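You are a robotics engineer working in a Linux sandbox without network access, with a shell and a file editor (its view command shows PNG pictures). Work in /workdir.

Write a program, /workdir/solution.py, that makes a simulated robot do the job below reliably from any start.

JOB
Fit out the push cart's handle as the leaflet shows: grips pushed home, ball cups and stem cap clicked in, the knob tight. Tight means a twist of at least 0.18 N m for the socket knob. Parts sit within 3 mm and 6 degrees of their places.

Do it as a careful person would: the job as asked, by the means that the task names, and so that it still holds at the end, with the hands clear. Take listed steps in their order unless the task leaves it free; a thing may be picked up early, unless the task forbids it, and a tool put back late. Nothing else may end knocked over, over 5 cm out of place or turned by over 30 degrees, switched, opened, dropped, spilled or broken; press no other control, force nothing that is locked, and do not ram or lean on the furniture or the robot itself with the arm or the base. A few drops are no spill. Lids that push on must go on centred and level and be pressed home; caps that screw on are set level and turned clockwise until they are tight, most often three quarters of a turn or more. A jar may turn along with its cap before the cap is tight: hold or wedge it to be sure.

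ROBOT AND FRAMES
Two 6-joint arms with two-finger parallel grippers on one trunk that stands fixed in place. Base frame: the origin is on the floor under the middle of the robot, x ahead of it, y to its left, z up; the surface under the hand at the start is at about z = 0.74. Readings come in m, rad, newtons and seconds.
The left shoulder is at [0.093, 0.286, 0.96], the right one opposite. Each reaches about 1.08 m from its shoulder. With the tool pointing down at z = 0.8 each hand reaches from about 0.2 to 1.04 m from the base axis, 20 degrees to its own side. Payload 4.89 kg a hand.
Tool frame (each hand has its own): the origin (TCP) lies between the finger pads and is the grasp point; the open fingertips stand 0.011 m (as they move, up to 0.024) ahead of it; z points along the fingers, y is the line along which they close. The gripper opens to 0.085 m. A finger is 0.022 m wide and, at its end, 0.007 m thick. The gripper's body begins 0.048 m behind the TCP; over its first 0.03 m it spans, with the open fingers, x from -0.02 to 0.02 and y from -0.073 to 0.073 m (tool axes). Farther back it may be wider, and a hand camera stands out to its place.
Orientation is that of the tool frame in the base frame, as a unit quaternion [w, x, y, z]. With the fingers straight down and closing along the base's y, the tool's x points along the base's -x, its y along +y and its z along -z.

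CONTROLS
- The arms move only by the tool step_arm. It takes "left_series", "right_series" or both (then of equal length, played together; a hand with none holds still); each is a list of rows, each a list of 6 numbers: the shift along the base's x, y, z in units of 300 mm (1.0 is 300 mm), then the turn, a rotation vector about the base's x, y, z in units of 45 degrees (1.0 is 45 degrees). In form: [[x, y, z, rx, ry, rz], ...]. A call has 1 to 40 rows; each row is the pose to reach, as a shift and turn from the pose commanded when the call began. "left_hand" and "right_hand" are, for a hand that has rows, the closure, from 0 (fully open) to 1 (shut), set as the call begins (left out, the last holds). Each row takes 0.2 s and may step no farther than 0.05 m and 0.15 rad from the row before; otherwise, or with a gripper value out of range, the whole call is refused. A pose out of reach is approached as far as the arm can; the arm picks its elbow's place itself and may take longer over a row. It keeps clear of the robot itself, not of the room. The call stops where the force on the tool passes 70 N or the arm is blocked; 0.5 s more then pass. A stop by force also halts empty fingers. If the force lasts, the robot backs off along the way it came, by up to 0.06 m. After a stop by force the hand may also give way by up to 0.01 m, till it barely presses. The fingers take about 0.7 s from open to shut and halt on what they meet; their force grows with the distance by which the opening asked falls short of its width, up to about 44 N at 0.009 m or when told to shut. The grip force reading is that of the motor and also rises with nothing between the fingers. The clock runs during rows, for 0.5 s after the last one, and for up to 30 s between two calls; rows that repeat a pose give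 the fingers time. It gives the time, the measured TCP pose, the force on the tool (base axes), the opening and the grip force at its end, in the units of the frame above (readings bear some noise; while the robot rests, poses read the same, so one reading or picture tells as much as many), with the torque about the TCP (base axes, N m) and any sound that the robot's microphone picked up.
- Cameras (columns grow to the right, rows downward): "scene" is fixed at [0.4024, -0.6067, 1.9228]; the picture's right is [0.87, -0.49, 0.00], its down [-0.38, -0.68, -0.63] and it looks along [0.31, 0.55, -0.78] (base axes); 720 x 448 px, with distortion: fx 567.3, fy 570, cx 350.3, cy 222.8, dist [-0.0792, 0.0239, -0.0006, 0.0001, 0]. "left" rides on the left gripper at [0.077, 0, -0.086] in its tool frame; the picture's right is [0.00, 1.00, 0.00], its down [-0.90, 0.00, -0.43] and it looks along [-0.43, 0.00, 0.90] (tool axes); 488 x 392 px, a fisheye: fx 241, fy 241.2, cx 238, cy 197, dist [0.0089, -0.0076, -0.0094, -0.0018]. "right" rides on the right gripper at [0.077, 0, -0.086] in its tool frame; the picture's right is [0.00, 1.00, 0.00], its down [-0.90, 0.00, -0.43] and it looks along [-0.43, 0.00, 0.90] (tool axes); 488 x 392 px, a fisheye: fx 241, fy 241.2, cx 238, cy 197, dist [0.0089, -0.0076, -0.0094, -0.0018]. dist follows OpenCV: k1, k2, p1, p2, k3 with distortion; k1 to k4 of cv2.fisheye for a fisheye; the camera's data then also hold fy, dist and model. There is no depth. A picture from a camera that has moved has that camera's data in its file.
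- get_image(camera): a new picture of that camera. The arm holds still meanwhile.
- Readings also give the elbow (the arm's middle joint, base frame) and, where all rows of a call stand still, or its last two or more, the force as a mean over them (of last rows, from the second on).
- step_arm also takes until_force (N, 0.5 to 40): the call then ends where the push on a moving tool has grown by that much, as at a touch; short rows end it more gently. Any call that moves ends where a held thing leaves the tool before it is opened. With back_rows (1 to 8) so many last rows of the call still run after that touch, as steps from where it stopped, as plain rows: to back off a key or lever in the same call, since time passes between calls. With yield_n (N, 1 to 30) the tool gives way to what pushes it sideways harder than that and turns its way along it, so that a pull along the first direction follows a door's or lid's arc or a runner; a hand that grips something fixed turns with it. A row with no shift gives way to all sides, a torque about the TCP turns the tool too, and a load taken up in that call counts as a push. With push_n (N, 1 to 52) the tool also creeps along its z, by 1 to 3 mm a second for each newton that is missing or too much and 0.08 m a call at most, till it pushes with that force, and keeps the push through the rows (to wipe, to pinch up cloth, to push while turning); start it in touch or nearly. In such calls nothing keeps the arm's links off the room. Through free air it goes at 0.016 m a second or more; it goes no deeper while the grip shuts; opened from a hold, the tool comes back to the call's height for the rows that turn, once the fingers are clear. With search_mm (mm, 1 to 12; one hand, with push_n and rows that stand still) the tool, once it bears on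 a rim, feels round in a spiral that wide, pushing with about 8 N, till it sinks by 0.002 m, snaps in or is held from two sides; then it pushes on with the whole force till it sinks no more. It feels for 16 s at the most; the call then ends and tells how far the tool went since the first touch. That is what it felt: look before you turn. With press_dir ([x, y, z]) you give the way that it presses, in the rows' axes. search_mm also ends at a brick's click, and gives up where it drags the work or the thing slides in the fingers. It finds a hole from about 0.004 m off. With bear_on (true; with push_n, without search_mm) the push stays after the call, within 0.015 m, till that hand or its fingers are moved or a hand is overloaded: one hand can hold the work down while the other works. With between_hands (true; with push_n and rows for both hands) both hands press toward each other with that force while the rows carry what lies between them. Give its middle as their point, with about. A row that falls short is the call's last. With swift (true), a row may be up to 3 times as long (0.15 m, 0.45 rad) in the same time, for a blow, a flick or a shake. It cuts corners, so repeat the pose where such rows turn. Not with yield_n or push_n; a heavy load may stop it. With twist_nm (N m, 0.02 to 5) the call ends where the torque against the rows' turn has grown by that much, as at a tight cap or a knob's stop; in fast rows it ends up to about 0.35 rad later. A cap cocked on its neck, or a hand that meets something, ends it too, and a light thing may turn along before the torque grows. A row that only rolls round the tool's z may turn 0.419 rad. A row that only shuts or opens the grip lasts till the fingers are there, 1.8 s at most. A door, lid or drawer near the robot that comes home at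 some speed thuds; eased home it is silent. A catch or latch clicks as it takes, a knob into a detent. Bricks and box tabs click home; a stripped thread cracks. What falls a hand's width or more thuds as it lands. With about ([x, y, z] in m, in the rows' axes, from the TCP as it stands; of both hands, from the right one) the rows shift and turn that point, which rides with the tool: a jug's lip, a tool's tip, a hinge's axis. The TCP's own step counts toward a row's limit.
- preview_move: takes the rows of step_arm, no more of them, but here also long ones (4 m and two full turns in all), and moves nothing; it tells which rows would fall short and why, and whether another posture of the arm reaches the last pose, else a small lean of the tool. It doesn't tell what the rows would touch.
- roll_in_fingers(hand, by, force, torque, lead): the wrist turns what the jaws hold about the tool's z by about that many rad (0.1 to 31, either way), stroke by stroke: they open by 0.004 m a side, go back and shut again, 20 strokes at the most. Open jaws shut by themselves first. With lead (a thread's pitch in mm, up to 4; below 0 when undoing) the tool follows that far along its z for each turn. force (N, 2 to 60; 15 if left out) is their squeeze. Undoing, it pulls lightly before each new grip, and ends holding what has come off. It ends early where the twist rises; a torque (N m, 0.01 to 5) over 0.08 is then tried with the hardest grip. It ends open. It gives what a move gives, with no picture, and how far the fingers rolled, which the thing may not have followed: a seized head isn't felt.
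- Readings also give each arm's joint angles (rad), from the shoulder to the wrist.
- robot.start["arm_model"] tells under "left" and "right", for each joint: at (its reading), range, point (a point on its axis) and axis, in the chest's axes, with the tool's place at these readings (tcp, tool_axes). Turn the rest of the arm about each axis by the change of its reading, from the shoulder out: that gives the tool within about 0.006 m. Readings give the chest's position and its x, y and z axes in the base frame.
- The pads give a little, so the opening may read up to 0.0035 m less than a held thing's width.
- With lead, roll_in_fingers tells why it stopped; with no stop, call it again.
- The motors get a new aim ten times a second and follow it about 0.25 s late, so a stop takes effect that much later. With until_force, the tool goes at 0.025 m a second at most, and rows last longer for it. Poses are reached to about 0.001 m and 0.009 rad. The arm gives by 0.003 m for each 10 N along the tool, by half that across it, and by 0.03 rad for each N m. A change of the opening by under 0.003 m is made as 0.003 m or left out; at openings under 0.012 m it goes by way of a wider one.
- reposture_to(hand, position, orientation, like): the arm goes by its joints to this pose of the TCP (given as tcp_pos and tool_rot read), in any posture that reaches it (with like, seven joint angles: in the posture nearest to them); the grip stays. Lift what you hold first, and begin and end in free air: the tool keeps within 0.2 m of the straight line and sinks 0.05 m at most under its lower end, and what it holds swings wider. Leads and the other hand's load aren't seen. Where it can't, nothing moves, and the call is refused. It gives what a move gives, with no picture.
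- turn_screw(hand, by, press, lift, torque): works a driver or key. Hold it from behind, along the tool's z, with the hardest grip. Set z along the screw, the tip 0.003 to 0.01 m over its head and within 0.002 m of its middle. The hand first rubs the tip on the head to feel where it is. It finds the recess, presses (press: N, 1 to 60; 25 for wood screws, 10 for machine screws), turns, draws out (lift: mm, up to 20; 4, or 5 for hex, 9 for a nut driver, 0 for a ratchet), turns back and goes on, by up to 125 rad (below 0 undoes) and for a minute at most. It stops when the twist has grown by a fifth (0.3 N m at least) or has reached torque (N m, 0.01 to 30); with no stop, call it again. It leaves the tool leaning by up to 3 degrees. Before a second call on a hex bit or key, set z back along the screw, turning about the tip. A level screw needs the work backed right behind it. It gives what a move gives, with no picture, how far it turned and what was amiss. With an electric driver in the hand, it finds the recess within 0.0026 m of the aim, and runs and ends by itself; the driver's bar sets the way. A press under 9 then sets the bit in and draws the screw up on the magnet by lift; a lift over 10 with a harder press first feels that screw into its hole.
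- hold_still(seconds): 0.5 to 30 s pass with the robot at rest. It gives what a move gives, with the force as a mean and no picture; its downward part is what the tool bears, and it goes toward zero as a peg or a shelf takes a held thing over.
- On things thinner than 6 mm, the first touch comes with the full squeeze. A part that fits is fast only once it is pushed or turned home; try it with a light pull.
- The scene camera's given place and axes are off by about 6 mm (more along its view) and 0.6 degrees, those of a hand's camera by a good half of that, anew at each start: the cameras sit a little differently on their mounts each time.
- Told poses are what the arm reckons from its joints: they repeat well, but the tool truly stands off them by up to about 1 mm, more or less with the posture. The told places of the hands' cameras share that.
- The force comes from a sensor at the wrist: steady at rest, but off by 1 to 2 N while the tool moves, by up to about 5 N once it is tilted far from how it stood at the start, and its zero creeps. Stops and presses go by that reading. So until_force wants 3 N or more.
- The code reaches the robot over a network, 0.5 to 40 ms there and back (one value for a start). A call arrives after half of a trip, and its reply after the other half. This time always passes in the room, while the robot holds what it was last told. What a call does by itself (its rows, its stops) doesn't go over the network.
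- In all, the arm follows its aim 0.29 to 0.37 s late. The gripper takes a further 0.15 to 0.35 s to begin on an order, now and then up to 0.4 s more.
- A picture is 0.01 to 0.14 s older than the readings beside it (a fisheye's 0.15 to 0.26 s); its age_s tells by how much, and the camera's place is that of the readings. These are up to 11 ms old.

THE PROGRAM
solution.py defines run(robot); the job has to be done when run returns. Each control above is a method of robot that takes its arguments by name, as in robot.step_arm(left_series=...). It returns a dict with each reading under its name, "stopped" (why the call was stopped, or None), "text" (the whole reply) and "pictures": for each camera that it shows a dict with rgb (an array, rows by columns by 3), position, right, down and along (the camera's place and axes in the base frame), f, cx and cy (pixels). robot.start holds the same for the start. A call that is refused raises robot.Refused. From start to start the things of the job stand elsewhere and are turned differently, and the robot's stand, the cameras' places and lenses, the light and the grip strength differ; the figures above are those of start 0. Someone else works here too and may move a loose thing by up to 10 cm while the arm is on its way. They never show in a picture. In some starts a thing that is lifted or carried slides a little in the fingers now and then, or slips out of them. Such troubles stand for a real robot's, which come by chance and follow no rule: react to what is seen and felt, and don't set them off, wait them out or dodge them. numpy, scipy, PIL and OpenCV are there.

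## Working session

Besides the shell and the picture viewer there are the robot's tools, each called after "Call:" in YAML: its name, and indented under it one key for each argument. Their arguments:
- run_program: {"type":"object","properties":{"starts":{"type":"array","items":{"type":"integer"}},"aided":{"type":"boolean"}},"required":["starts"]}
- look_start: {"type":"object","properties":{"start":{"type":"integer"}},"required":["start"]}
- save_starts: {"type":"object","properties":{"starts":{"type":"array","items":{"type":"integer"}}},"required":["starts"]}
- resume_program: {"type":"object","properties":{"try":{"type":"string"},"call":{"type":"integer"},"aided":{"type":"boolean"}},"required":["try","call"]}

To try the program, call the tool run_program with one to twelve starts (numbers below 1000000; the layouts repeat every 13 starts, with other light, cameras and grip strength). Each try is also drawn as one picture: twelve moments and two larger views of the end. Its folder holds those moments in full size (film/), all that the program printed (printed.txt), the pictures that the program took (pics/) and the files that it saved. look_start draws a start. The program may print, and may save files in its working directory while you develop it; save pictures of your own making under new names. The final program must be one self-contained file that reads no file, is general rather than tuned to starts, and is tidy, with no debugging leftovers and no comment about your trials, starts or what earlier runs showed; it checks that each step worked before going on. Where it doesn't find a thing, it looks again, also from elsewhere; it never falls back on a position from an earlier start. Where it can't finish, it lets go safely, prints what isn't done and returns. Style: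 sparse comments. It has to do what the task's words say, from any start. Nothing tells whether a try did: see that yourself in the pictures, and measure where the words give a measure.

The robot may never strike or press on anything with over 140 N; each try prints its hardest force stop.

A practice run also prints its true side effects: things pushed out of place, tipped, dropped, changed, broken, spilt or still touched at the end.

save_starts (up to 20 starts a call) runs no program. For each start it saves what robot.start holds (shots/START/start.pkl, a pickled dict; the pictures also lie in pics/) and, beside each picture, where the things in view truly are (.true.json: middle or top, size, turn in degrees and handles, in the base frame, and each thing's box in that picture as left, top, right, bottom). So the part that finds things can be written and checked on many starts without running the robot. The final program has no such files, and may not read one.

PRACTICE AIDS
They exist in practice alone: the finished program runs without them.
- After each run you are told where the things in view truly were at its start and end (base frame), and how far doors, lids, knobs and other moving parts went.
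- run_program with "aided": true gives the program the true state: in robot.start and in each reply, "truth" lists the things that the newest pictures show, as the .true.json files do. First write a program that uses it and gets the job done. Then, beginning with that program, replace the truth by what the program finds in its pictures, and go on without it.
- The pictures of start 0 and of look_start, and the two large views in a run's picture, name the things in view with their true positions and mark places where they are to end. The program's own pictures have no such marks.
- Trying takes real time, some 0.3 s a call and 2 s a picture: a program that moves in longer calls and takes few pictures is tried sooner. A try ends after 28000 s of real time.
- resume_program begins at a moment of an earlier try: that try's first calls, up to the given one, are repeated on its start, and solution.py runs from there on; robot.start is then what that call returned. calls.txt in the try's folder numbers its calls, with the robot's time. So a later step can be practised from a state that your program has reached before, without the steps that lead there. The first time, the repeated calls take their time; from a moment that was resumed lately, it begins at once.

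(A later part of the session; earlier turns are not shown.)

Call:
run_program:
  starts: [83,84,85,86,87,88,89,90,91,92]
  aided: true

```text
start 83: the program ran to its end; ended at 407 s after 209 calls; force stops 0; side effects: none; picture: runs/025_start83/film.png
truly, at the start (base frame, m): foam grip middle [0.79, 0.268, 0.756], turned -81.0 degrees; foam grip middle [0.663, 0.036, 0.756], turned -119.0 degrees; golf ball middle [0.915, 0.417, 0.77], turned -90.0 degrees; golf ball middle [0.915, 0.359, 0.77], turned -90.0 degrees; golf ball middle [0.915, 0.301, 0.77], turned -90.0 degrees; golf tee middle [0.988, -0.104, 0.772], turned -118.0 degrees; golf tee middle [0.971, -0.136, 0.772], turned -118.0 degrees; golf tee middle [0.954, -0.167, 0.772], turned -118.0 degrees; score pencil middle [0.936, -0.198, 0.789], turned -118.0 degrees; club brush middle [1.007, -0.066, 0.793], turned -118.0 degrees; console lid middle [0.773, 0.442, 0.752], turned -99.0 degrees; drink holder middle [0.677, 0.441, 0.768], turned -104.0 degrees; umbrella socket middle [0.848, -0.191, 0.758], turned -73.0 degrees; umbrella tube middle [0.7, -0.279, 0.795], turned -84.0 degrees; stem cap middle [0.705, 0.303, 0.747], turned -123.0 degrees; ball cup middle [0.87, 0.492, 0.751], turned -61.0 degrees
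truly, at the end (base frame, m): foam grip middle [0.79, 0.268, 0.756], turned -81.0 degrees; foam grip middle [0.663, 0.036, 0.756], turned -119.0 degrees; golf ball middle [0.809, 0.09, 0.817], turned -135.0 degrees; golf ball middle [0.809, 0.03, 0.817], turned -180.0 degrees; golf ball middle [0.809, 0.149, 0.817], turned -135.0 degrees; golf tee middle [0.988, -0.104, 0.772], turned -118.0 degrees; golf tee middle [0.971, -0.136, 0.772], turned -118.0 degrees; golf tee middle [0.954, -0.167, 0.772], turned -118.0 degrees; score pencil middle [0.936, -0.198, 0.789], turned -118.0 degrees; club brush middle [1.007, -0.066, 0.793], turned -118.0 degrees; console lid middle [0.865, 0.145, 0.795], turned 90.0 degrees; drink holder middle [0.677, 0.441, 0.768], turned -104.0 degrees; umbrella socket middle [0.855, -0.07, 0.808], turned -90.0 degrees; umbrella tube middle [0.856, -0.094, 0.857], turned -69.0 degrees; stem cap middle [0.705, 0.303, 0.747], turned -123.0 degrees; ball cup middle [0.809, 0.03, 0.791], turned -138.0 degrees
The handle is fitted out.

start 84: the program ran to its end; ended at 1968 s after 959 calls; force stops 1, the hardest at 76 N; side effects: none; picture: runs/025_start84/film.png
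truly, at the start (base frame, m): foam grip middle [0.68, 0.146, 0.756], turned -105.0 degrees; foam grip middle [0.686, -0.011, 0.756], turned -103.0 degrees; golf ball middle [0.934, 0.48, 0.77], turned -70.0 degrees; golf ball middle [0.953, 0.425, 0.77], turned -70.0 degrees; golf ball middle [0.973, 0.37, 0.77], turned -70.0 degrees; golf tee middle [0.938, -0.192, 0.772], turned -97.0 degrees; golf tee middle [0.934, -0.228, 0.772], turned -97.0 degrees; golf tee middle [0.929, -0.264, 0.772], turned -97.0 degrees; score pencil middle [0.924, -0.299, 0.789], turned -97.0 degrees; club brush middle [0.942, -0.15, 0.793], turned -97.0 degrees; console lid middle [0.774, 0.444, 0.752], turned -101.0 degrees; drink holder middle [0.671, 0.444, 0.768], turned -89.0 degrees; umbrella socket middle [0.861, -0.228, 0.758], turned -90.0 degrees; umbrella tube middle [0.746, -0.197, 0.795], turned -127.0 degrees; stem cap middle [0.707, 0.24, 0.747], turned -91.0 degrees; ball cup middle [0.854, 0.509, 0.751], turned -106.0 degrees
truly, at the end (base frame, m): foam grip middle [0.68, 0.146, 0.756], turned -105.0 degrees; foam grip middle [0.686, -0.011, 0.756], turned -103.0 degrees; golf ball middle [0.809, 0.09, 0.817], turned -56.0 degrees; golf ball middle [0.809, 0.03, 0.817], turned -85.0 degrees; golf ball middle [0.959, 0.069, 0.761], turned -13.0 degrees; golf tee middle [0.938, -0.192, 0.772], turned -97.0 degrees; golf tee middle [0.934, -0.228, 0.772], turned -97.0 degrees; golf tee middle [0.929, -0.264, 0.772], turned -97.0 degrees; score pencil middle [0.924, -0.299, 0.789], turned -97.0 degrees; club brush middle [0.942, -0.15, 0.793], turned -97.0 degrees; console lid middle [0.78, 0.465, 0.752], turned -90.0 degrees; drink holder middle [0.671, 0.444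, 0.768], turned -89.0 degrees; umbrella socket middle [0.855, -0.071, 0.808], turned -91.0 degrees; umbrella tube middle [0.854, -0.095, 0.857], turned -112.0 degrees; stem cap middle [0.707, 0.24, 0.747], turned -91.0 degrees; ball cup middle [0.866, 0.174, 0.783], turned -160.0 degrees
The handle is fitted out.

start 85: the program ran to its end; ended at 524 s after 261 calls; force stops 0; side effects: none; picture: runs/025_start85/film.png
truly, at the start (base frame, m): foam grip middle [0.64, 0.141, 0.756], turned -83.0 degrees; foam grip middle [0.695, -0.06, 0.756], turned -81.0 degrees; golf ball middle [0.932, 0.476, 0.77], turned -98.0 degrees; golf ball middle [0.923, 0.419, 0.77], turned -98.0 degrees; golf ball middle [0.914, 0.362, 0.77], turned -98.0 degrees; golf tee middle [0.932, -0.126, 0.772], turned -92.0 degrees; golf tee middle [0.931, -0.162, 0.772], turned -92.0 degrees; golf tee middle [0.929, -0.198, 0.772], turned -92.0 degrees; score pencil middle [0.927, -0.233, 0.789], turned -92.0 degrees; club brush middle [0.932, -0.084, 0.793], turned -92.0 degrees; console lid middle [0.76, 0.489, 0.752], turned -84.0 degrees; drink holder middle [0.765, 0.34, 0.768], turned -84.0 degrees; umbrella socket middle [0.852, -0.15, 0.758], turned -93.0 degrees; umbrella tube middle [0.756, -0.159, 0.795], turned -87.0 degrees; stem cap middle [0.657, 0.267, 0.747], turned -75.0 degrees; ball cup middle [0.835, 0.502, 0.751], turned -98.0 degrees
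truly, at the end (base frame, m): foam grip middle [0.64, 0.141, 0.756], turned -83.0 degrees; foam grip middle [0.695, -0.06, 0.756], turned -81.0 degrees; golf ball middle [0.809, 0.09, 0.817], turned -143.0 degrees; golf ball middle [0.809, 0.15, 0.817], turned 127.0 degrees; golf ball middle [0.809, 0.03, 0.817], turned -144.0 degrees; golf tee middle [0.931, -0.162, 0.772], turned -92.0 degrees; golf tee middle [0.929, -0.198, 0.772], turned -92.0 degrees; score pencil middle [0.927, -0.233, 0.789], turned -92.0 degrees; club brush middle [0.932, -0.084, 0.793], turned -92.0 degrees; console lid middle [0.866, 0.144, 0.795], turned 90.0 degrees; drink holder middle [0.765, 0.34, 0.768], turned -84.0 degrees; umbrella socket middle [0.855, -0.071, 0.808], turned -90.0 degrees; umbrella tube middle [0.855, -0.094, 0.857], turned -88.0 degrees; stem cap middle [0.657, 0.267, 0.747], turned -75.0 degrees; ball cup middle [0.809, 0.03, 0.791], turned -127.0 degrees; ball cup middle [0.809, 0.15, 0.791], turned 119.0 degrees
The handle is fitted out.

start 86: the program ran to its end; ended at 551 s after 252 calls; force stops 0; side effects: none; picture: runs/025_start86/film.png
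truly, at the start (base frame, m): foam grip middle [0.797, 0.275, 0.756], turned -74.0 degrees; foam grip middle [0.681, 0.034, 0.756], turned -69.0 degrees; golf ball middle [0.911, 0.48, 0.77], turned -87.0 degrees; golf ball middle [0.914, 0.422, 0.77], turned -87.0 degrees; golf ball middle [0.918, 0.364, 0.77], turned -87.0 degrees; golf tee middle [0.923, -0.163, 0.772], turned -82.0 degrees; golf tee middle [0.928, -0.198, 0.772], turned -82.0 degrees; score pencil middle [0.937, -0.269, 0.789], turned -82.0 degrees; club brush middle [0.915, -0.12, 0.793], turned -82.0 degrees; console lid middle [0.781, 0.416, 0.752], turned -92.0 degrees; drink holder middle [0.673, 0.413, 0.768], turned -97.0 degrees; umbrella socket middle [0.821, -0.228, 0.758], turned -66.0 degrees; umbrella tube middle [0.695, -0.244, 0.795], turned -75.0 degrees; stem cap middle [0.689, 0.193, 0.747], turned -64.0 degrees; ball cup middle [0.807, 0.507, 0.751], turned -98.0 degrees; ball cup middle [0.848, 0.445, 0.751], turned -95.0 degrees
truly, at the end (base frame, m): foam grip middle [0.797, 0.275, 0.756], turned -74.0 degrees; foam grip middle [0.681, 0.034, 0.756], turned -69.0 degrees; golf ball middle [0.809, 0.15, 0.817], turned -177.0 degrees; golf ball middle [0.809, 0.09, 0.817], turned -132.0 degrees; golf ball middle [0.809, 0.03, 0.817], turned -132.0 degrees; score pencil middle [0.937, -0.269, 0.789], turned -82.0 degrees; club brush middle [0.915, -0.12, 0.793], turned -82.0 degrees; console lid middle [0.866, 0.145, 0.795], turned 90.0 degrees; drink holder middle [0.673, 0.413, 0.768], turned -97.0 degrees; umbrella socket middle [0.855, -0.071, 0.808], turned -90.0 degrees; umbrella tube middle [0.856, -0.094, 0.857], turned -60.0 degrees; stem cap middle [0.689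, 0.193, 0.747], turned -64.0 degrees; ball cup middle [0.809, 0.15, 0.791], turned -28.0 degrees; ball cup middle [0.809, 0.03, 0.791], turned -123.0 degrees; ball cup middle [0.809, 0.09, 0.791], turned -135.0 degrees; socket knob middle [0.798, -0.054, 0.751], turned -88.0 degrees
The handle is fitted out.

start 87: the program ran to its end; ended at 2078 s after 1085 calls; force stops 0; side effects: none; picture: runs/025_start87/film.png
truly, at the start (base frame, m): foam grip middle [0.688, 0.171, 0.756], turned -97.0 degrees; foam grip middle [0.68, 0.021, 0.756], turned -64.0 degrees; golf ball middle [1.004, 0.427, 0.77], turned -127.0 degrees; golf ball middle [0.969, 0.38, 0.77], turned -127.0 degrees; golf ball middle [0.934, 0.334, 0.77], turned -127.0 degrees; golf tee middle [0.921, -0.202, 0.772], turned -87.0 degrees; golf tee middle [0.922, -0.238, 0.772], turned -87.0 degrees; golf tee middle [0.924, -0.274, 0.772], turned -87.0 degrees; score pencil middle [0.925, -0.309, 0.789], turned -87.0 degrees; club brush middle [0.917, -0.159, 0.793], turned -87.0 degrees; console lid middle [0.777, 0.407, 0.752], turned -100.0 degrees; drink holder middle [0.685, 0.402, 0.768], turned -90.0 degrees; umbrella socket middle [0.772, -0.133, 0.758], turned -73.0 degrees; umbrella tube middle [0.758, -0.295, 0.795], turned -112.0 degrees; stem cap middle [0.686, 0.304, 0.747], turned -60.0 degrees; ball cup middle [0.844, 0.507, 0.751], turned -83.0 degrees
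truly, at the end (base frame, m): foam grip middle [0.688, 0.171, 0.756], turned -97.0 degrees; foam grip middle [0.68, 0.021, 0.756], turned -64.0 degrees; golf ball middle [0.957, 0.129, 0.761], turned 167.0 degrees; golf ball middle [0.809, 0.09, 0.817], turned -157.0 degrees; golf ball middle [0.809, 0.03, 0.817], turned -173.0 degrees; score pencil middle [0.925, -0.309, 0.789], turned -87.0 degrees; club brush middle [0.917, -0.159, 0.793], turned -87.0 degrees; console lid middle [0.855, 0.404, 0.752], turned -90.0 degrees; drink holder middle [0.685, 0.402, 0.768], turned -90.0 degrees; umbrella socket middle [0.855, -0.071, 0.808], turned -91.0 degrees; umbrella tube middle [0.854, -0.095, 0.857], turned -85.0 degrees; stem cap middle [0.686, 0.304, 0.747], turned -60.0 degrees; ball cup middle [0.809, 0.03, 0.791], turned -143.0 degrees; ball cup middle [0.866, 0.175, 0.783], turned -137.0 degrees; ball cup middle [0.809, 0.09, 0.791], turned -44.0 degrees; socket knob middle [0.697, -0.069, 0.751], turned -64.0 degrees
The handle is fitted out.

start 88: the program ran to its end; ended at 493 s after 248 calls; force stops 0; side effects: none; picture: runs/025_start88/film.png
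truly, at the start (base frame, m): foam grip middle [0.694, 0.141, 0.756], turned -95.0 degrees; foam grip middle [0.674, -0.051, 0.756], turned -84.0 degrees; golf ball middle [1.001, 0.413, 0.77], turned -86.0 degrees; golf ball middle [1.006, 0.355, 0.77], turned -86.0 degrees; golf ball middle [1.01, 0.297, 0.77], turned -86.0 degrees; golf tee middle [0.945, -0.194, 0.772], turned -85.0 degrees; golf tee middle [0.948, -0.23, 0.772], turned -85.0 degrees; golf tee middle [0.952, -0.266, 0.772], turned -85.0 degrees; score pencil middle [0.954, -0.301, 0.789], turned -84.0 degrees; club brush middle [0.94, -0.152, 0.793], turned -84.0 degrees; console lid middle [0.729, 0.459, 0.752], turned -121.0 degrees; drink holder middle [0.738, 0.32, 0.768], turned -88.0 degrees; umbrella socket middle [0.846, -0.273, 0.758], turned -63.0 degrees; umbrella tube middle [0.758, -0.144, 0.795], turned -57.0 degrees; stem cap middle [0.655, 0.323, 0.747], turned -86.0 degrees; ball cup middle [0.928, 0.469, 0.751], turned -129.0 degrees
truly, at the end (base frame, m): foam grip middle [0.694, 0.141, 0.756], turned -95.0 degrees; foam grip middle [0.674, -0.051, 0.756], turned -84.0 degrees; golf ball middle [0.809, 0.09, 0.817], turned -56.0 degrees; golf ball middle [0.809, 0.03, 0.817], turned -87.0 degrees; golf ball middle [0.809, 0.15, 0.817], turned -147.0 degrees; golf tee middle [0.945, -0.194, 0.772], turned -85.0 degrees; score pencil middle [0.954, -0.301, 0.789], turned -84.0 degrees; club brush middle [0.94, -0.152, 0.793], turned -84.0 degrees; console lid middle [0.867, 0.144, 0.795], turned 90.0 degrees; drink holder middle [0.738, 0.32, 0.768], turned -88.0 degrees; umbrella socket middle [0.854, -0.071, 0.808], turned -90.0 degrees; umbrella tube middle [0.854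, -0.095, 0.857], turned -57.0 degrees; stem cap middle [0.655, 0.323, 0.747], turned -86.0 degrees; ball cup middle [0.809, 0.03, 0.791], turned -158.0 degrees; ball cup middle [0.809, 0.09, 0.791], turned -89.0 degrees; ball cup middle [0.809, 0.15, 0.791], turned -31.0 degrees
The handle is fitted out.

start 89: the program ran to its end; ended at 466 s after 230 calls; force stops 0; side effects: none; picture: runs/025_start89/film.png
truly, at the start (base frame, m): foam grip middle [0.676, 0.186, 0.756], turned -99.0 degrees; foam grip middle [0.667, -0.012, 0.756], turned -81.0 degrees; golf ball middle [0.948, 0.471, 0.77], turned -85.0 degrees; golf ball middle [0.953, 0.413, 0.77], turned -85.0 degrees; golf ball middle [0.958, 0.355, 0.77], turned -85.0 degrees; golf tee middle [0.943, -0.164, 0.772], turned -100.0 degrees; golf tee middle [0.937, -0.2, 0.772], turned -100.0 degrees; golf tee middle [0.931, -0.235, 0.772], turned -100.0 degrees; score pencil middle [0.924, -0.27, 0.789], turned -100.0 degrees; club brush middle [0.949, -0.122, 0.793], turned -100.0 degrees; console lid middle [0.737, 0.337, 0.752], turned -87.0 degrees; drink holder middle [0.673, 0.458, 0.768], turned -71.0 degrees; umbrella socket middle [0.8, -0.227, 0.758], turned -109.0 degrees; umbrella tube middle [0.721, -0.156, 0.795], turned -91.0 degrees; stem cap middle [0.676, 0.311, 0.747], turned -91.0 degrees; ball cup middle [0.85, 0.524, 0.751], turned -110.0 degrees
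truly, at the end (base frame, m): foam grip middle [0.676, 0.186, 0.756], turned -99.0 degrees; foam grip middle [0.667, -0.012, 0.756], turned -81.0 degrees; golf ball middle [0.809, 0.09, 0.817], turned -140.0 degrees; golf ball middle [0.809, 0.03, 0.817], turned 170.0 degrees; golf ball middle [0.809, 0.15, 0.817], turned -130.0 degrees; golf tee middle [0.937, -0.2, 0.772], turned -100.0 degrees; score pencil middle [0.924, -0.27, 0.789], turned -100.0 degrees; club brush middle [0.949, -0.122, 0.793], turned -100.0 degrees; console lid middle [0.867, 0.145, 0.795], turned 90.0 degrees; drink holder middle [0.673, 0.458, 0.768], turned -71.0 degrees; umbrella socket middle [0.855, -0.07, 0.808], turned -89.0 degrees; umbrella tube middle [0.856, -0.093, 0.857], turned -91.0 degrees; stem cap middle [0.676, 0.311, 0.747], turned -91.0 degrees; ball cup middle [0.809, 0.03, 0.791], turned -142.0 degrees; ball cup middle [0.809, 0.09, 0.791], turned -122.0 degrees; ball cup middle [0.809, 0.15, 0.791], turned -120.0 degrees
The handle is fitted out.

start 90: the program ran to its end; ended at 482 s after 240 calls; force stops 0; side effects: none; picture: runs/025_start90/film.png
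truly, at the start (base frame, m): foam grip middle [0.679, 0.166, 0.756], turned -111.0 degrees; foam grip middle [0.705, 0.0, 0.756], turned -80.0 degrees; golf ball middle [0.95, 0.485, 0.77], turned -94.0 degrees; golf ball middle [0.946, 0.427, 0.77], turned -94.0 degrees; golf ball middle [0.942, 0.37, 0.77], turned -94.0 degrees; golf tee middle [0.915, -0.083, 0.772], turned -81.0 degrees; golf tee middle [0.921, -0.119, 0.772], turned -81.0 degrees; golf tee middle [0.926, -0.154, 0.772], turned -81.0 degrees; score pencil middle [0.93, -0.189, 0.789], turned -81.0 degrees; club brush middle [0.907, -0.041, 0.793], turned -81.0 degrees; console lid middle [0.717, 0.46, 0.752], turned -90.0 degrees; drink holder middle [0.749, 0.322, 0.768], turned -86.0 degrees; umbrella socket middle [0.834, -0.243, 0.758], turned -99.0 degrees; umbrella tube middle [0.734, -0.269, 0.795], turned -121.0 degrees; stem cap middle [0.673, 0.325, 0.747], turned -77.0 degrees; ball cup middle [0.8, 0.543, 0.751], turned -57.0 degrees
truly, at the end (base frame, m): foam grip middle [0.679, 0.166, 0.756], turned -111.0 degrees; foam grip middle [0.705, 0.0, 0.756], turned -80.0 degrees; golf ball middle [0.809, 0.09, 0.817], turned -147.0 degrees; golf ball middle [0.809, 0.03, 0.817], turned 176.0 degrees; golf ball middle [0.809, 0.15, 0.817], turned -139.0 degrees; score pencil middle [0.93, -0.189, 0.789], turned -81.0 degrees; club brush middle [0.907, -0.041, 0.793], turned -81.0 degrees; console lid middle [0.866, 0.144, 0.795], turned 90.0 degrees; drink holder middle [0.749, 0.322, 0.768], turned -86.0 degrees; umbrella socket middle [0.855, -0.07, 0.808], turned -90.0 degrees; umbrella tube middle [0.855, -0.094, 0.857], turned -106.0 degrees; stem cap middle [0.673, 0.325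, 0.747], turned -77.0 degrees; ball cup middle [0.809, 0.03, 0.791], turned -89.0 degrees; ball cup middle [0.809, 0.09, 0.791], turned -83.0 degrees; ball cup middle [0.809, 0.15, 0.791], turned -99.0 degrees; socket knob middle [0.783, -0.118, 0.751], turned -118.0 degrees
The handle is fitted out.

start 91: the program ran to its end; ended at 507 s after 250 calls; force stops 0; side effects: none; picture: runs/025_start91/film.png
truly, at the start (base frame, m): foam grip middle [0.72, 0.267, 0.756], turned -89.0 degrees; foam grip middle [0.665, 0.103, 0.756], turned -57.0 degrees; golf ball middle [0.942, 0.435, 0.77], turned -86.0 degrees; golf ball middle [0.946, 0.377, 0.77], turned -86.0 degrees; golf ball middle [0.95, 0.319, 0.77], turned -86.0 degrees; golf tee middle [0.938, -0.14, 0.772], turned -65.0 degrees; golf tee middle [0.954, -0.172, 0.772], turned -65.0 degrees; golf tee middle [0.969, -0.205, 0.772], turned -65.0 degrees; score pencil middle [0.982, -0.237, 0.789], turned -65.0 degrees; club brush middle [0.919, -0.102, 0.793], turned -65.0 degrees; console lid middle [0.772, 0.462, 0.752], turned -93.0 degrees; drink holder middle [0.67, 0.393, 0.768], turned -78.0 degrees; umbrella socket middle [0.838, -0.156, 0.758], turned -116.0 degrees; umbrella tube middle [0.746, -0.277, 0.795], turned -98.0 degrees; stem cap middle [0.658, 0.238, 0.747], turned -56.0 degrees; ball cup middle [0.908, 0.513, 0.751], turned -106.0 degrees
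truly, at the end (base frame, m): foam grip middle [0.72, 0.267, 0.756], turned -89.0 degrees; foam grip middle [0.665, 0.103, 0.756], turned -57.0 degrees; golf ball middle [0.809, 0.15, 0.817], turned -170.0 degrees; golf ball middle [0.809, 0.09, 0.817], turned -56.0 degrees; golf ball middle [0.809, 0.03, 0.817], turned -131.0 degrees; golf tee middle [0.938, -0.14, 0.772], turned -65.0 degrees; golf tee middle [0.954, -0.172, 0.772], turned -65.0 degrees; golf tee middle [0.969, -0.205, 0.772], turned -65.0 degrees; score pencil middle [0.982, -0.237, 0.789], turned -65.0 degrees; club brush middle [0.919, -0.102, 0.793], turned -65.0 degrees; console lid middle [0.866, 0.145, 0.795], turned 90.0 degrees; drink holder middle [0.67, 0.393, 0.768], turned -78.0 degrees; umbrella socket middle [0.855, -0.07, 0.808], turned -90.0 degrees; umbrella tube middle [0.855, -0.094, 0.857], turned -83.0 degrees; stem cap middle [0.658, 0.238, 0.747], turned -56.0 degrees; ball cup middle [0.809, 0.03, 0.791], turned -143.0 degrees
The handle is fitted out.

start 92: the program ran to its end; ended at 589 s after 275 calls; force stops 0; side effects: none; picture: runs/025_start92/film.png
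truly, at the start (base frame, m): foam grip middle [0.685, 0.16, 0.756], turned -99.0 degrees; foam grip middle [0.664, -0.038, 0.756], turned -60.0 degrees; golf ball middle [0.92, 0.521, 0.77], turned -89.0 degrees; golf ball middle [0.921, 0.463, 0.77], turned -89.0 degrees; golf ball middle [0.922, 0.405, 0.77], turned -89.0 degrees; golf tee middle [0.984, -0.223, 0.772], turned -114.0 degrees; golf tee middle [0.969, -0.256, 0.772], turned -114.0 degrees; golf tee middle [0.954, -0.289, 0.772], turned -114.0 degrees; score pencil middle [0.939, -0.321, 0.789], turned -114.0 degrees; club brush middle [1.0, -0.184, 0.793], turned -114.0 degrees; console lid middle [0.772, 0.395, 0.752], turned -89.0 degrees; drink holder middle [0.657, 0.427, 0.768], turned -89.0 degrees; umbrella socket middle [0.86, -0.166, 0.758], turned -111.0 degrees; umbrella tube middle [0.774, -0.138, 0.795], turned -87.0 degrees; stem cap middle [0.657, 0.261, 0.747], turned -83.0 degrees; ball cup middle [0.77, 0.492, 0.751], turned -54.0 degrees
truly, at the end (base frame, m): foam grip middle [0.685, 0.16, 0.756], turned -99.0 degrees; foam grip middle [0.664, -0.038, 0.756], turned -60.0 degrees; golf ball middle [0.809, 0.15, 0.817], turned -174.0 degrees; golf ball middle [0.809, 0.09, 0.817], turned -134.0 degrees; golf ball middle [0.809, 0.03, 0.817], turned -149.0 degrees; golf tee middle [0.984, -0.223, 0.772], turned -114.0 degrees; golf tee middle [0.954, -0.289, 0.772], turned -114.0 degrees; score pencil middle [0.939, -0.321, 0.789], turned -114.0 degrees; club brush middle [1.0, -0.184, 0.793], turned -114.0 degrees; console lid middle [0.866, 0.145, 0.795], turned 90.0 degrees; drink holder middle [0.657, 0.427, 0.768], turned -89.0 degrees; umbrella socket middle [0.855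, -0.071, 0.808], turned -90.0 degrees; umbrella tube middle [0.854, -0.094, 0.857], turned -87.0 degrees; stem cap middle [0.657, 0.261, 0.747], turned -83.0 degrees; ball cup middle [0.809, 0.03, 0.791], turned -89.0 degrees; ball cup middle [0.809, 0.09, 0.791], turned -103.0 degrees
The handle is fitted out.
```

```bash
cd /workdir && ls && cat g2.sh && ./g2.sh 025 | head -150
```

```text
alt1.py
base.py
build.py
cal.pkl
cal_cam.pkl
cal_tool.pkl
dev.py
e1.py
e2.py
e3.py
e4.py
e5.py
fit0.py
g.sh
g2.sh
g3.py
geo.py
hooks.py
o1.txt
o2.txt
old
ov.py
p1_geometry.py
p2_models.py
p3_vision.py
p4_finding.py
p5_hands.py
p6_plan.py
p7_job.py
pics
runs
shots
slides.py
solution.py
start0
stats.py
sub.py
t1.py
t10.py
t11.py
t12.py
t13.py
t14.py
t15.py
t16.py
t17.py
t18.py
t2.py
t20.py
t21.py
t22.py
t23.py
t24.py
t3.py
t30.py
t31.py
t32.py
t33.py
t34.py
t35.py
t36.py
t37.py
t38.py
t39.py
t4.py
t40.py
t41.py
t42.py
t43.py
t44.py
t45.py
t46.py
t47.py
t48.py
t49.py
t5.py
t50.py
t51.py
t52.py
t53.py
t54.py
t55.py
t56.py
t57.py
t6.py
t60.py
t61.py
t62.py
t63.py
t64.py
t65.py
t66.py
t67.py
t68.py
t7.py
t70.py
t71.py
t72.py
t73.py
t74.py
t75.py
t76.py
t77.py
t78.py
t79.py
t8.py
t80.py
t81.py
t82.py
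t83.py
t84.py
t85.py
t86.py
t87.py
t88.py
t89.py
t9.py
top.py
unused.py
v
x1.py
#!/bin/bash
# compact digest
for d in runs/$1_start${2:-*}; do echo "### $d $(grep -c . $d/log.txt) $(tail -1 $d/printed.txt | cut -c1-90)"; grep -E "TROUBLE|GAVE|aside|inspected|DROPPED|crack|Traceback|Error|drawing" $d/log.txt | grep -v "test drop" | python3 -c "
import sys,re
out=[]
for l in sys.stdin:
    l=l.strip(' >|\n'); l=re.sub(r'(\d\.\d\d\d)\d',r'\1',l).replace('0.','.').replace(', ',',')
    for a,b in (('===== ',''),('golf ',''),('umbrella ',''),('ball cup','cup'),('stem ',''),('foam ',''),('drink ',''),('TROUBLE the','!'),('DROPPED','\n D'),('there is no way to get at the','no way')): l=l.replace(a,b)
    m=re.match(r'inspected (\w+) \[.*?\] \d (None|\(\[.*?\],\d+\)) \(.TRUE.,(.*)\)',l)
    if m:
        g,t=eval(m[2]),eval(m[3]); ok=g and t and sum((a-b)**2 for a,b in zip(g[0],t[0]))<.004**2
        l='i:-' if not g else f'i:{g[0]}{g[1]}'.replace('0.','.').replace(' ','')+('' if ok else f' T{t}'.replace('0.','.').replace(', ',','))
    l=re.sub(r'^aside (\w+) (\w)\w+ (\S+) \[.*?\] ',r'aside \1 \2 \3 ',l); l=re.sub(r'(D \w+) \[.*',r'\1',l); l=re.sub('drawing out.*','draw',l)
    out.append(l)
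print('; '.join(out))"; done
### runs/025_start83 362 The handle is fitted out.

 D cup; i:[.872,.145,.783]29; 
 D ball; i:[.867,.14,.795]0
### runs/025_start84 2211 The handle is fitted out.

 D cup; i:[.86,.168,.788]87; i:[.868,.168,.782]45; aside cup l 3.2 [-7,38] 0; ! part left the fingers; aside cup l 3.2 [-8,38] 0; i:[.872,.157,.782]29; ! cup has moved; aside cup l .2 [-44,-15] 0; ! cup was not caught; aside cup l 3.1 [-2,-30] 0; i:[.865,.17,.778]1; ! cup has moved; aside cup l .0 [0,0] 0; ! cup was not caught; aside cup l .0 [0,0] 0; ! cup was not caught; aside cup l .0 [0,0] 0; ! cup was not caught; i:[.867,.167,.778]2; aside cup l .1 [-14,-15] 0; ! cup was not caught; aside cup l .1 [-15,-15] 0; ! cup was not caught; aside cup l .1 [-29,-30] 0; ! cup was not caught; GAVE UP the cup was not caught; ! ball did not go in; 
 D ball; i:[.866,.124,.793]0; aside ball l 3.0 [-15,-15] 0; ! ball did not go in; ! ball did not go in; ! ball did not go in; ! ball did not go in; ! ball did not go in; ! ball did not go in; ! ball did not go in; ! ball did not go in; ! ball did not go in; GAVE UP the ball did not go in; aside lid l 15.0 [0,0] 0; aside lid l 15.0 [0,0] 0; aside lid l 15.0 [0,0] 0; aside lid l 15.0 [0,0] 0; aside lid l 15.0 [0,0] 0; aside lid l 15.0 [0,0] 0; aside lid l 15.0 [0,0] 0; aside lid l 15.0 [0,0] 0; aside lid l 15.0 [0,0] 0; aside lid l 15.0 [0,0] 0; aside lid l 15.0 [0,0] 0; aside lid l 15.0 [0,0] 0; GAVE UP it makes no headway
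### runs/025_start85 453 The handle is fitted out.

 D cup; i:[.866,.125,.789]89 T([.809,.03,.791],0); i:[.874,.131,.786]69 T([.809,.03,.791],0); aside cup l .7 [-30,39] 0; 
 D ball; i:[.865,.162,.793]0; aside ball l 2.7 [-15,-15] 0; draw
### runs/025_start86 435 The handle is fitted out.
i:[.883,.538,.751]0; ! cup has moved; 
 D cup; i:[.872,.123,.782]30; aside cup l 7.8 [14,-15] 0; ! cup was not caught; aside cup l 3.3 [12,-15] 0; 
 D ball; i:[.866,.132,.793]0; aside ball l 2.7 [-15,-15] 0
### runs/025_start87 1779 The handle is fitted out.

 D cup; i:[.87,.16,.782]33 T([.809,.03,.791],0); aside cup l 6.4 [0,33] 0; ! cup was not caught; aside cup l 6.4 [0,33] 0; ! cup has moved; aside cup l 6.5 [0,33] 0; ! cup was not caught; aside cup l 2.2 [-15,18] 0; ! cup was not caught; i:[.867,.166,.778]2 T([.809,.03,.791],0); aside cup l .4 [-15,-15] 0; ! cup was not caught; aside cup l .2 [-13,-15] 0; ! part left the fingers; aside cup l .2 [-13,-15] 0; ! cup was not caught; aside cup l .1 [-14,-15] 0; ! cup was not caught; aside cup l .2 [-29,-30] 0; ! cup was not caught; aside cup l .2 [-29,-30] 0; ! cup was not caught; aside cup l .2 [-15,-15] 0; ! cup was not caught; aside cup l .0 [-28,-30] 0; ! cup was not caught; aside cup l .6 [-14,-15] 0; ! cup was not caught; aside cup l .3 [-29,-30] 0; ! cup was not caught; aside cup l .1 [-30,-30] 0; ! cup was not caught; GAVE UP the cup was not caught; 
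 D ball; i:[.866,.132,.793]0; i:[.809,.09,.817]0; aside ball l 2.7 [-15,-15] 0; ! ball did not go in; ! ball did not go in; ! ball did not go in; ! ball did not go in; ! ball did not go in; ! ball did not go in; ! ball did not go in; ! ball did not go in; ! ball did not go in; ! ball did not go in; ! ball did not go in; GAVE UP the ball did not go in; aside lid l 9.5 [0,0] 0; aside lid l 15.0 [0,0] 0; aside lid l 15.0 [0,0] 0; aside lid l 15.0 [0,0] 0; aside lid l 15.0 [0,0] 0; aside lid l 15.0 [0,0] 0; aside lid l 15.0 [0,0] 0; aside lid l 15.0 [0,0] 0; aside lid l 15.0 [0,0] 0; aside lid l 15.0 [0,0] 0; aside lid l 15.0 [0,0] 0; aside lid l 15.0 [0,0] 0; GAVE UP it makes no headway; ! right arm did not arrive: it fell short; i:-; i:[.761,-.288,.756]88; aside tube r 15.0 [30,-58] 0
### runs/025_start88 433 The handle is fitted out.

 D cup; i:[.871,.14,.784]36 T([.809,.03,.791],0); aside cup l 3.6 [-8,29] 0; i:[.808,.089,.819]0; 
 D ball; i:[.865,.124,.794]0; aside ball l 2.1 [-15,-15] 0
### runs/025_start89 407 The handle is fitted out.

 D cup; i:[.866,.153,.778]1 T([.809,.03,.791],0); 
 D ball; i:[.865,.153,.794]0; i:[.824,-.172,.757]0; ! socket has moved
### runs/025_start90 413 The handle is fitted out.

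 D cup; i:[.873,.147,.788]90 T([.809,.03,.791],0); aside cup l 1.6 [-30,60] 0; i:[.975,.216,.751]0 T([.809,.03,.791],0); 
 D ball; i:[.865,.144,.792]0
### runs/025_start91 430 The handle is fitted out.

 D cup; i:[.86,.124,.782]30 T([.809,.03,.791],0); aside cup l 6.6 [0,-30] 0; 
 D ball; i:[.866,.129,.794]0; aside ball l 2.9 [-15,-15] 0; i:[.829,.45,.752]0; ! lid has moved; draw
### runs/025_start92 473 The handle is fitted out.

 D cup; i:[.867,.142,.78]179; aside cup l .6 [-15,-14] 180; i:[.972,.291,.752]176 TNone; aside cup l 15.0 [45,-43] 90; i:[.942,.29,.751]0; 
 D ball; i:[.866,.127,.792]0; aside ball l 1.8 [-15,-15] 0
```

```bash
cd /workdir; wc -l p?_*.py; ls runs/025_start84 | head -30; grep -n -i "force" runs/025_start84/calls.txt | head -20
```

```text
   192 p1_geometry.py
   143 p2_models.py
   290 p3_vision.py
   354 p4_finding.py
   176 p5_hands.py
   423 p6_plan.py
   569 p7_job.py
  2147 total
calls.txt
d026_take.jpg
d047_inspect0.jpg
d047_inspect1.jpg
d047_inspect2.jpg
d050_take.jpg
d056_aim.jpg
d064_done.jpg
d066_take.jpg
d072_aim.jpg
d081_done.jpg
d099_inspect0.jpg
d099_inspect1.jpg
d099_inspect2.jpg
d102_take.jpg
d109_take.jpg
d123_inspect0.jpg
d123_inspect1.jpg
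d123_inspect2.jpg
d126_take.jpg
d134_take.jpg
d148_inspect0.jpg
d148_inspect1.jpg
d148_inspect2.jpg
d151_take.jpg
d158_take.jpg
d166_take.jpg
d189_inspect0.jpg
d189_inspect1.jpg
d189_inspect2.jpg
```

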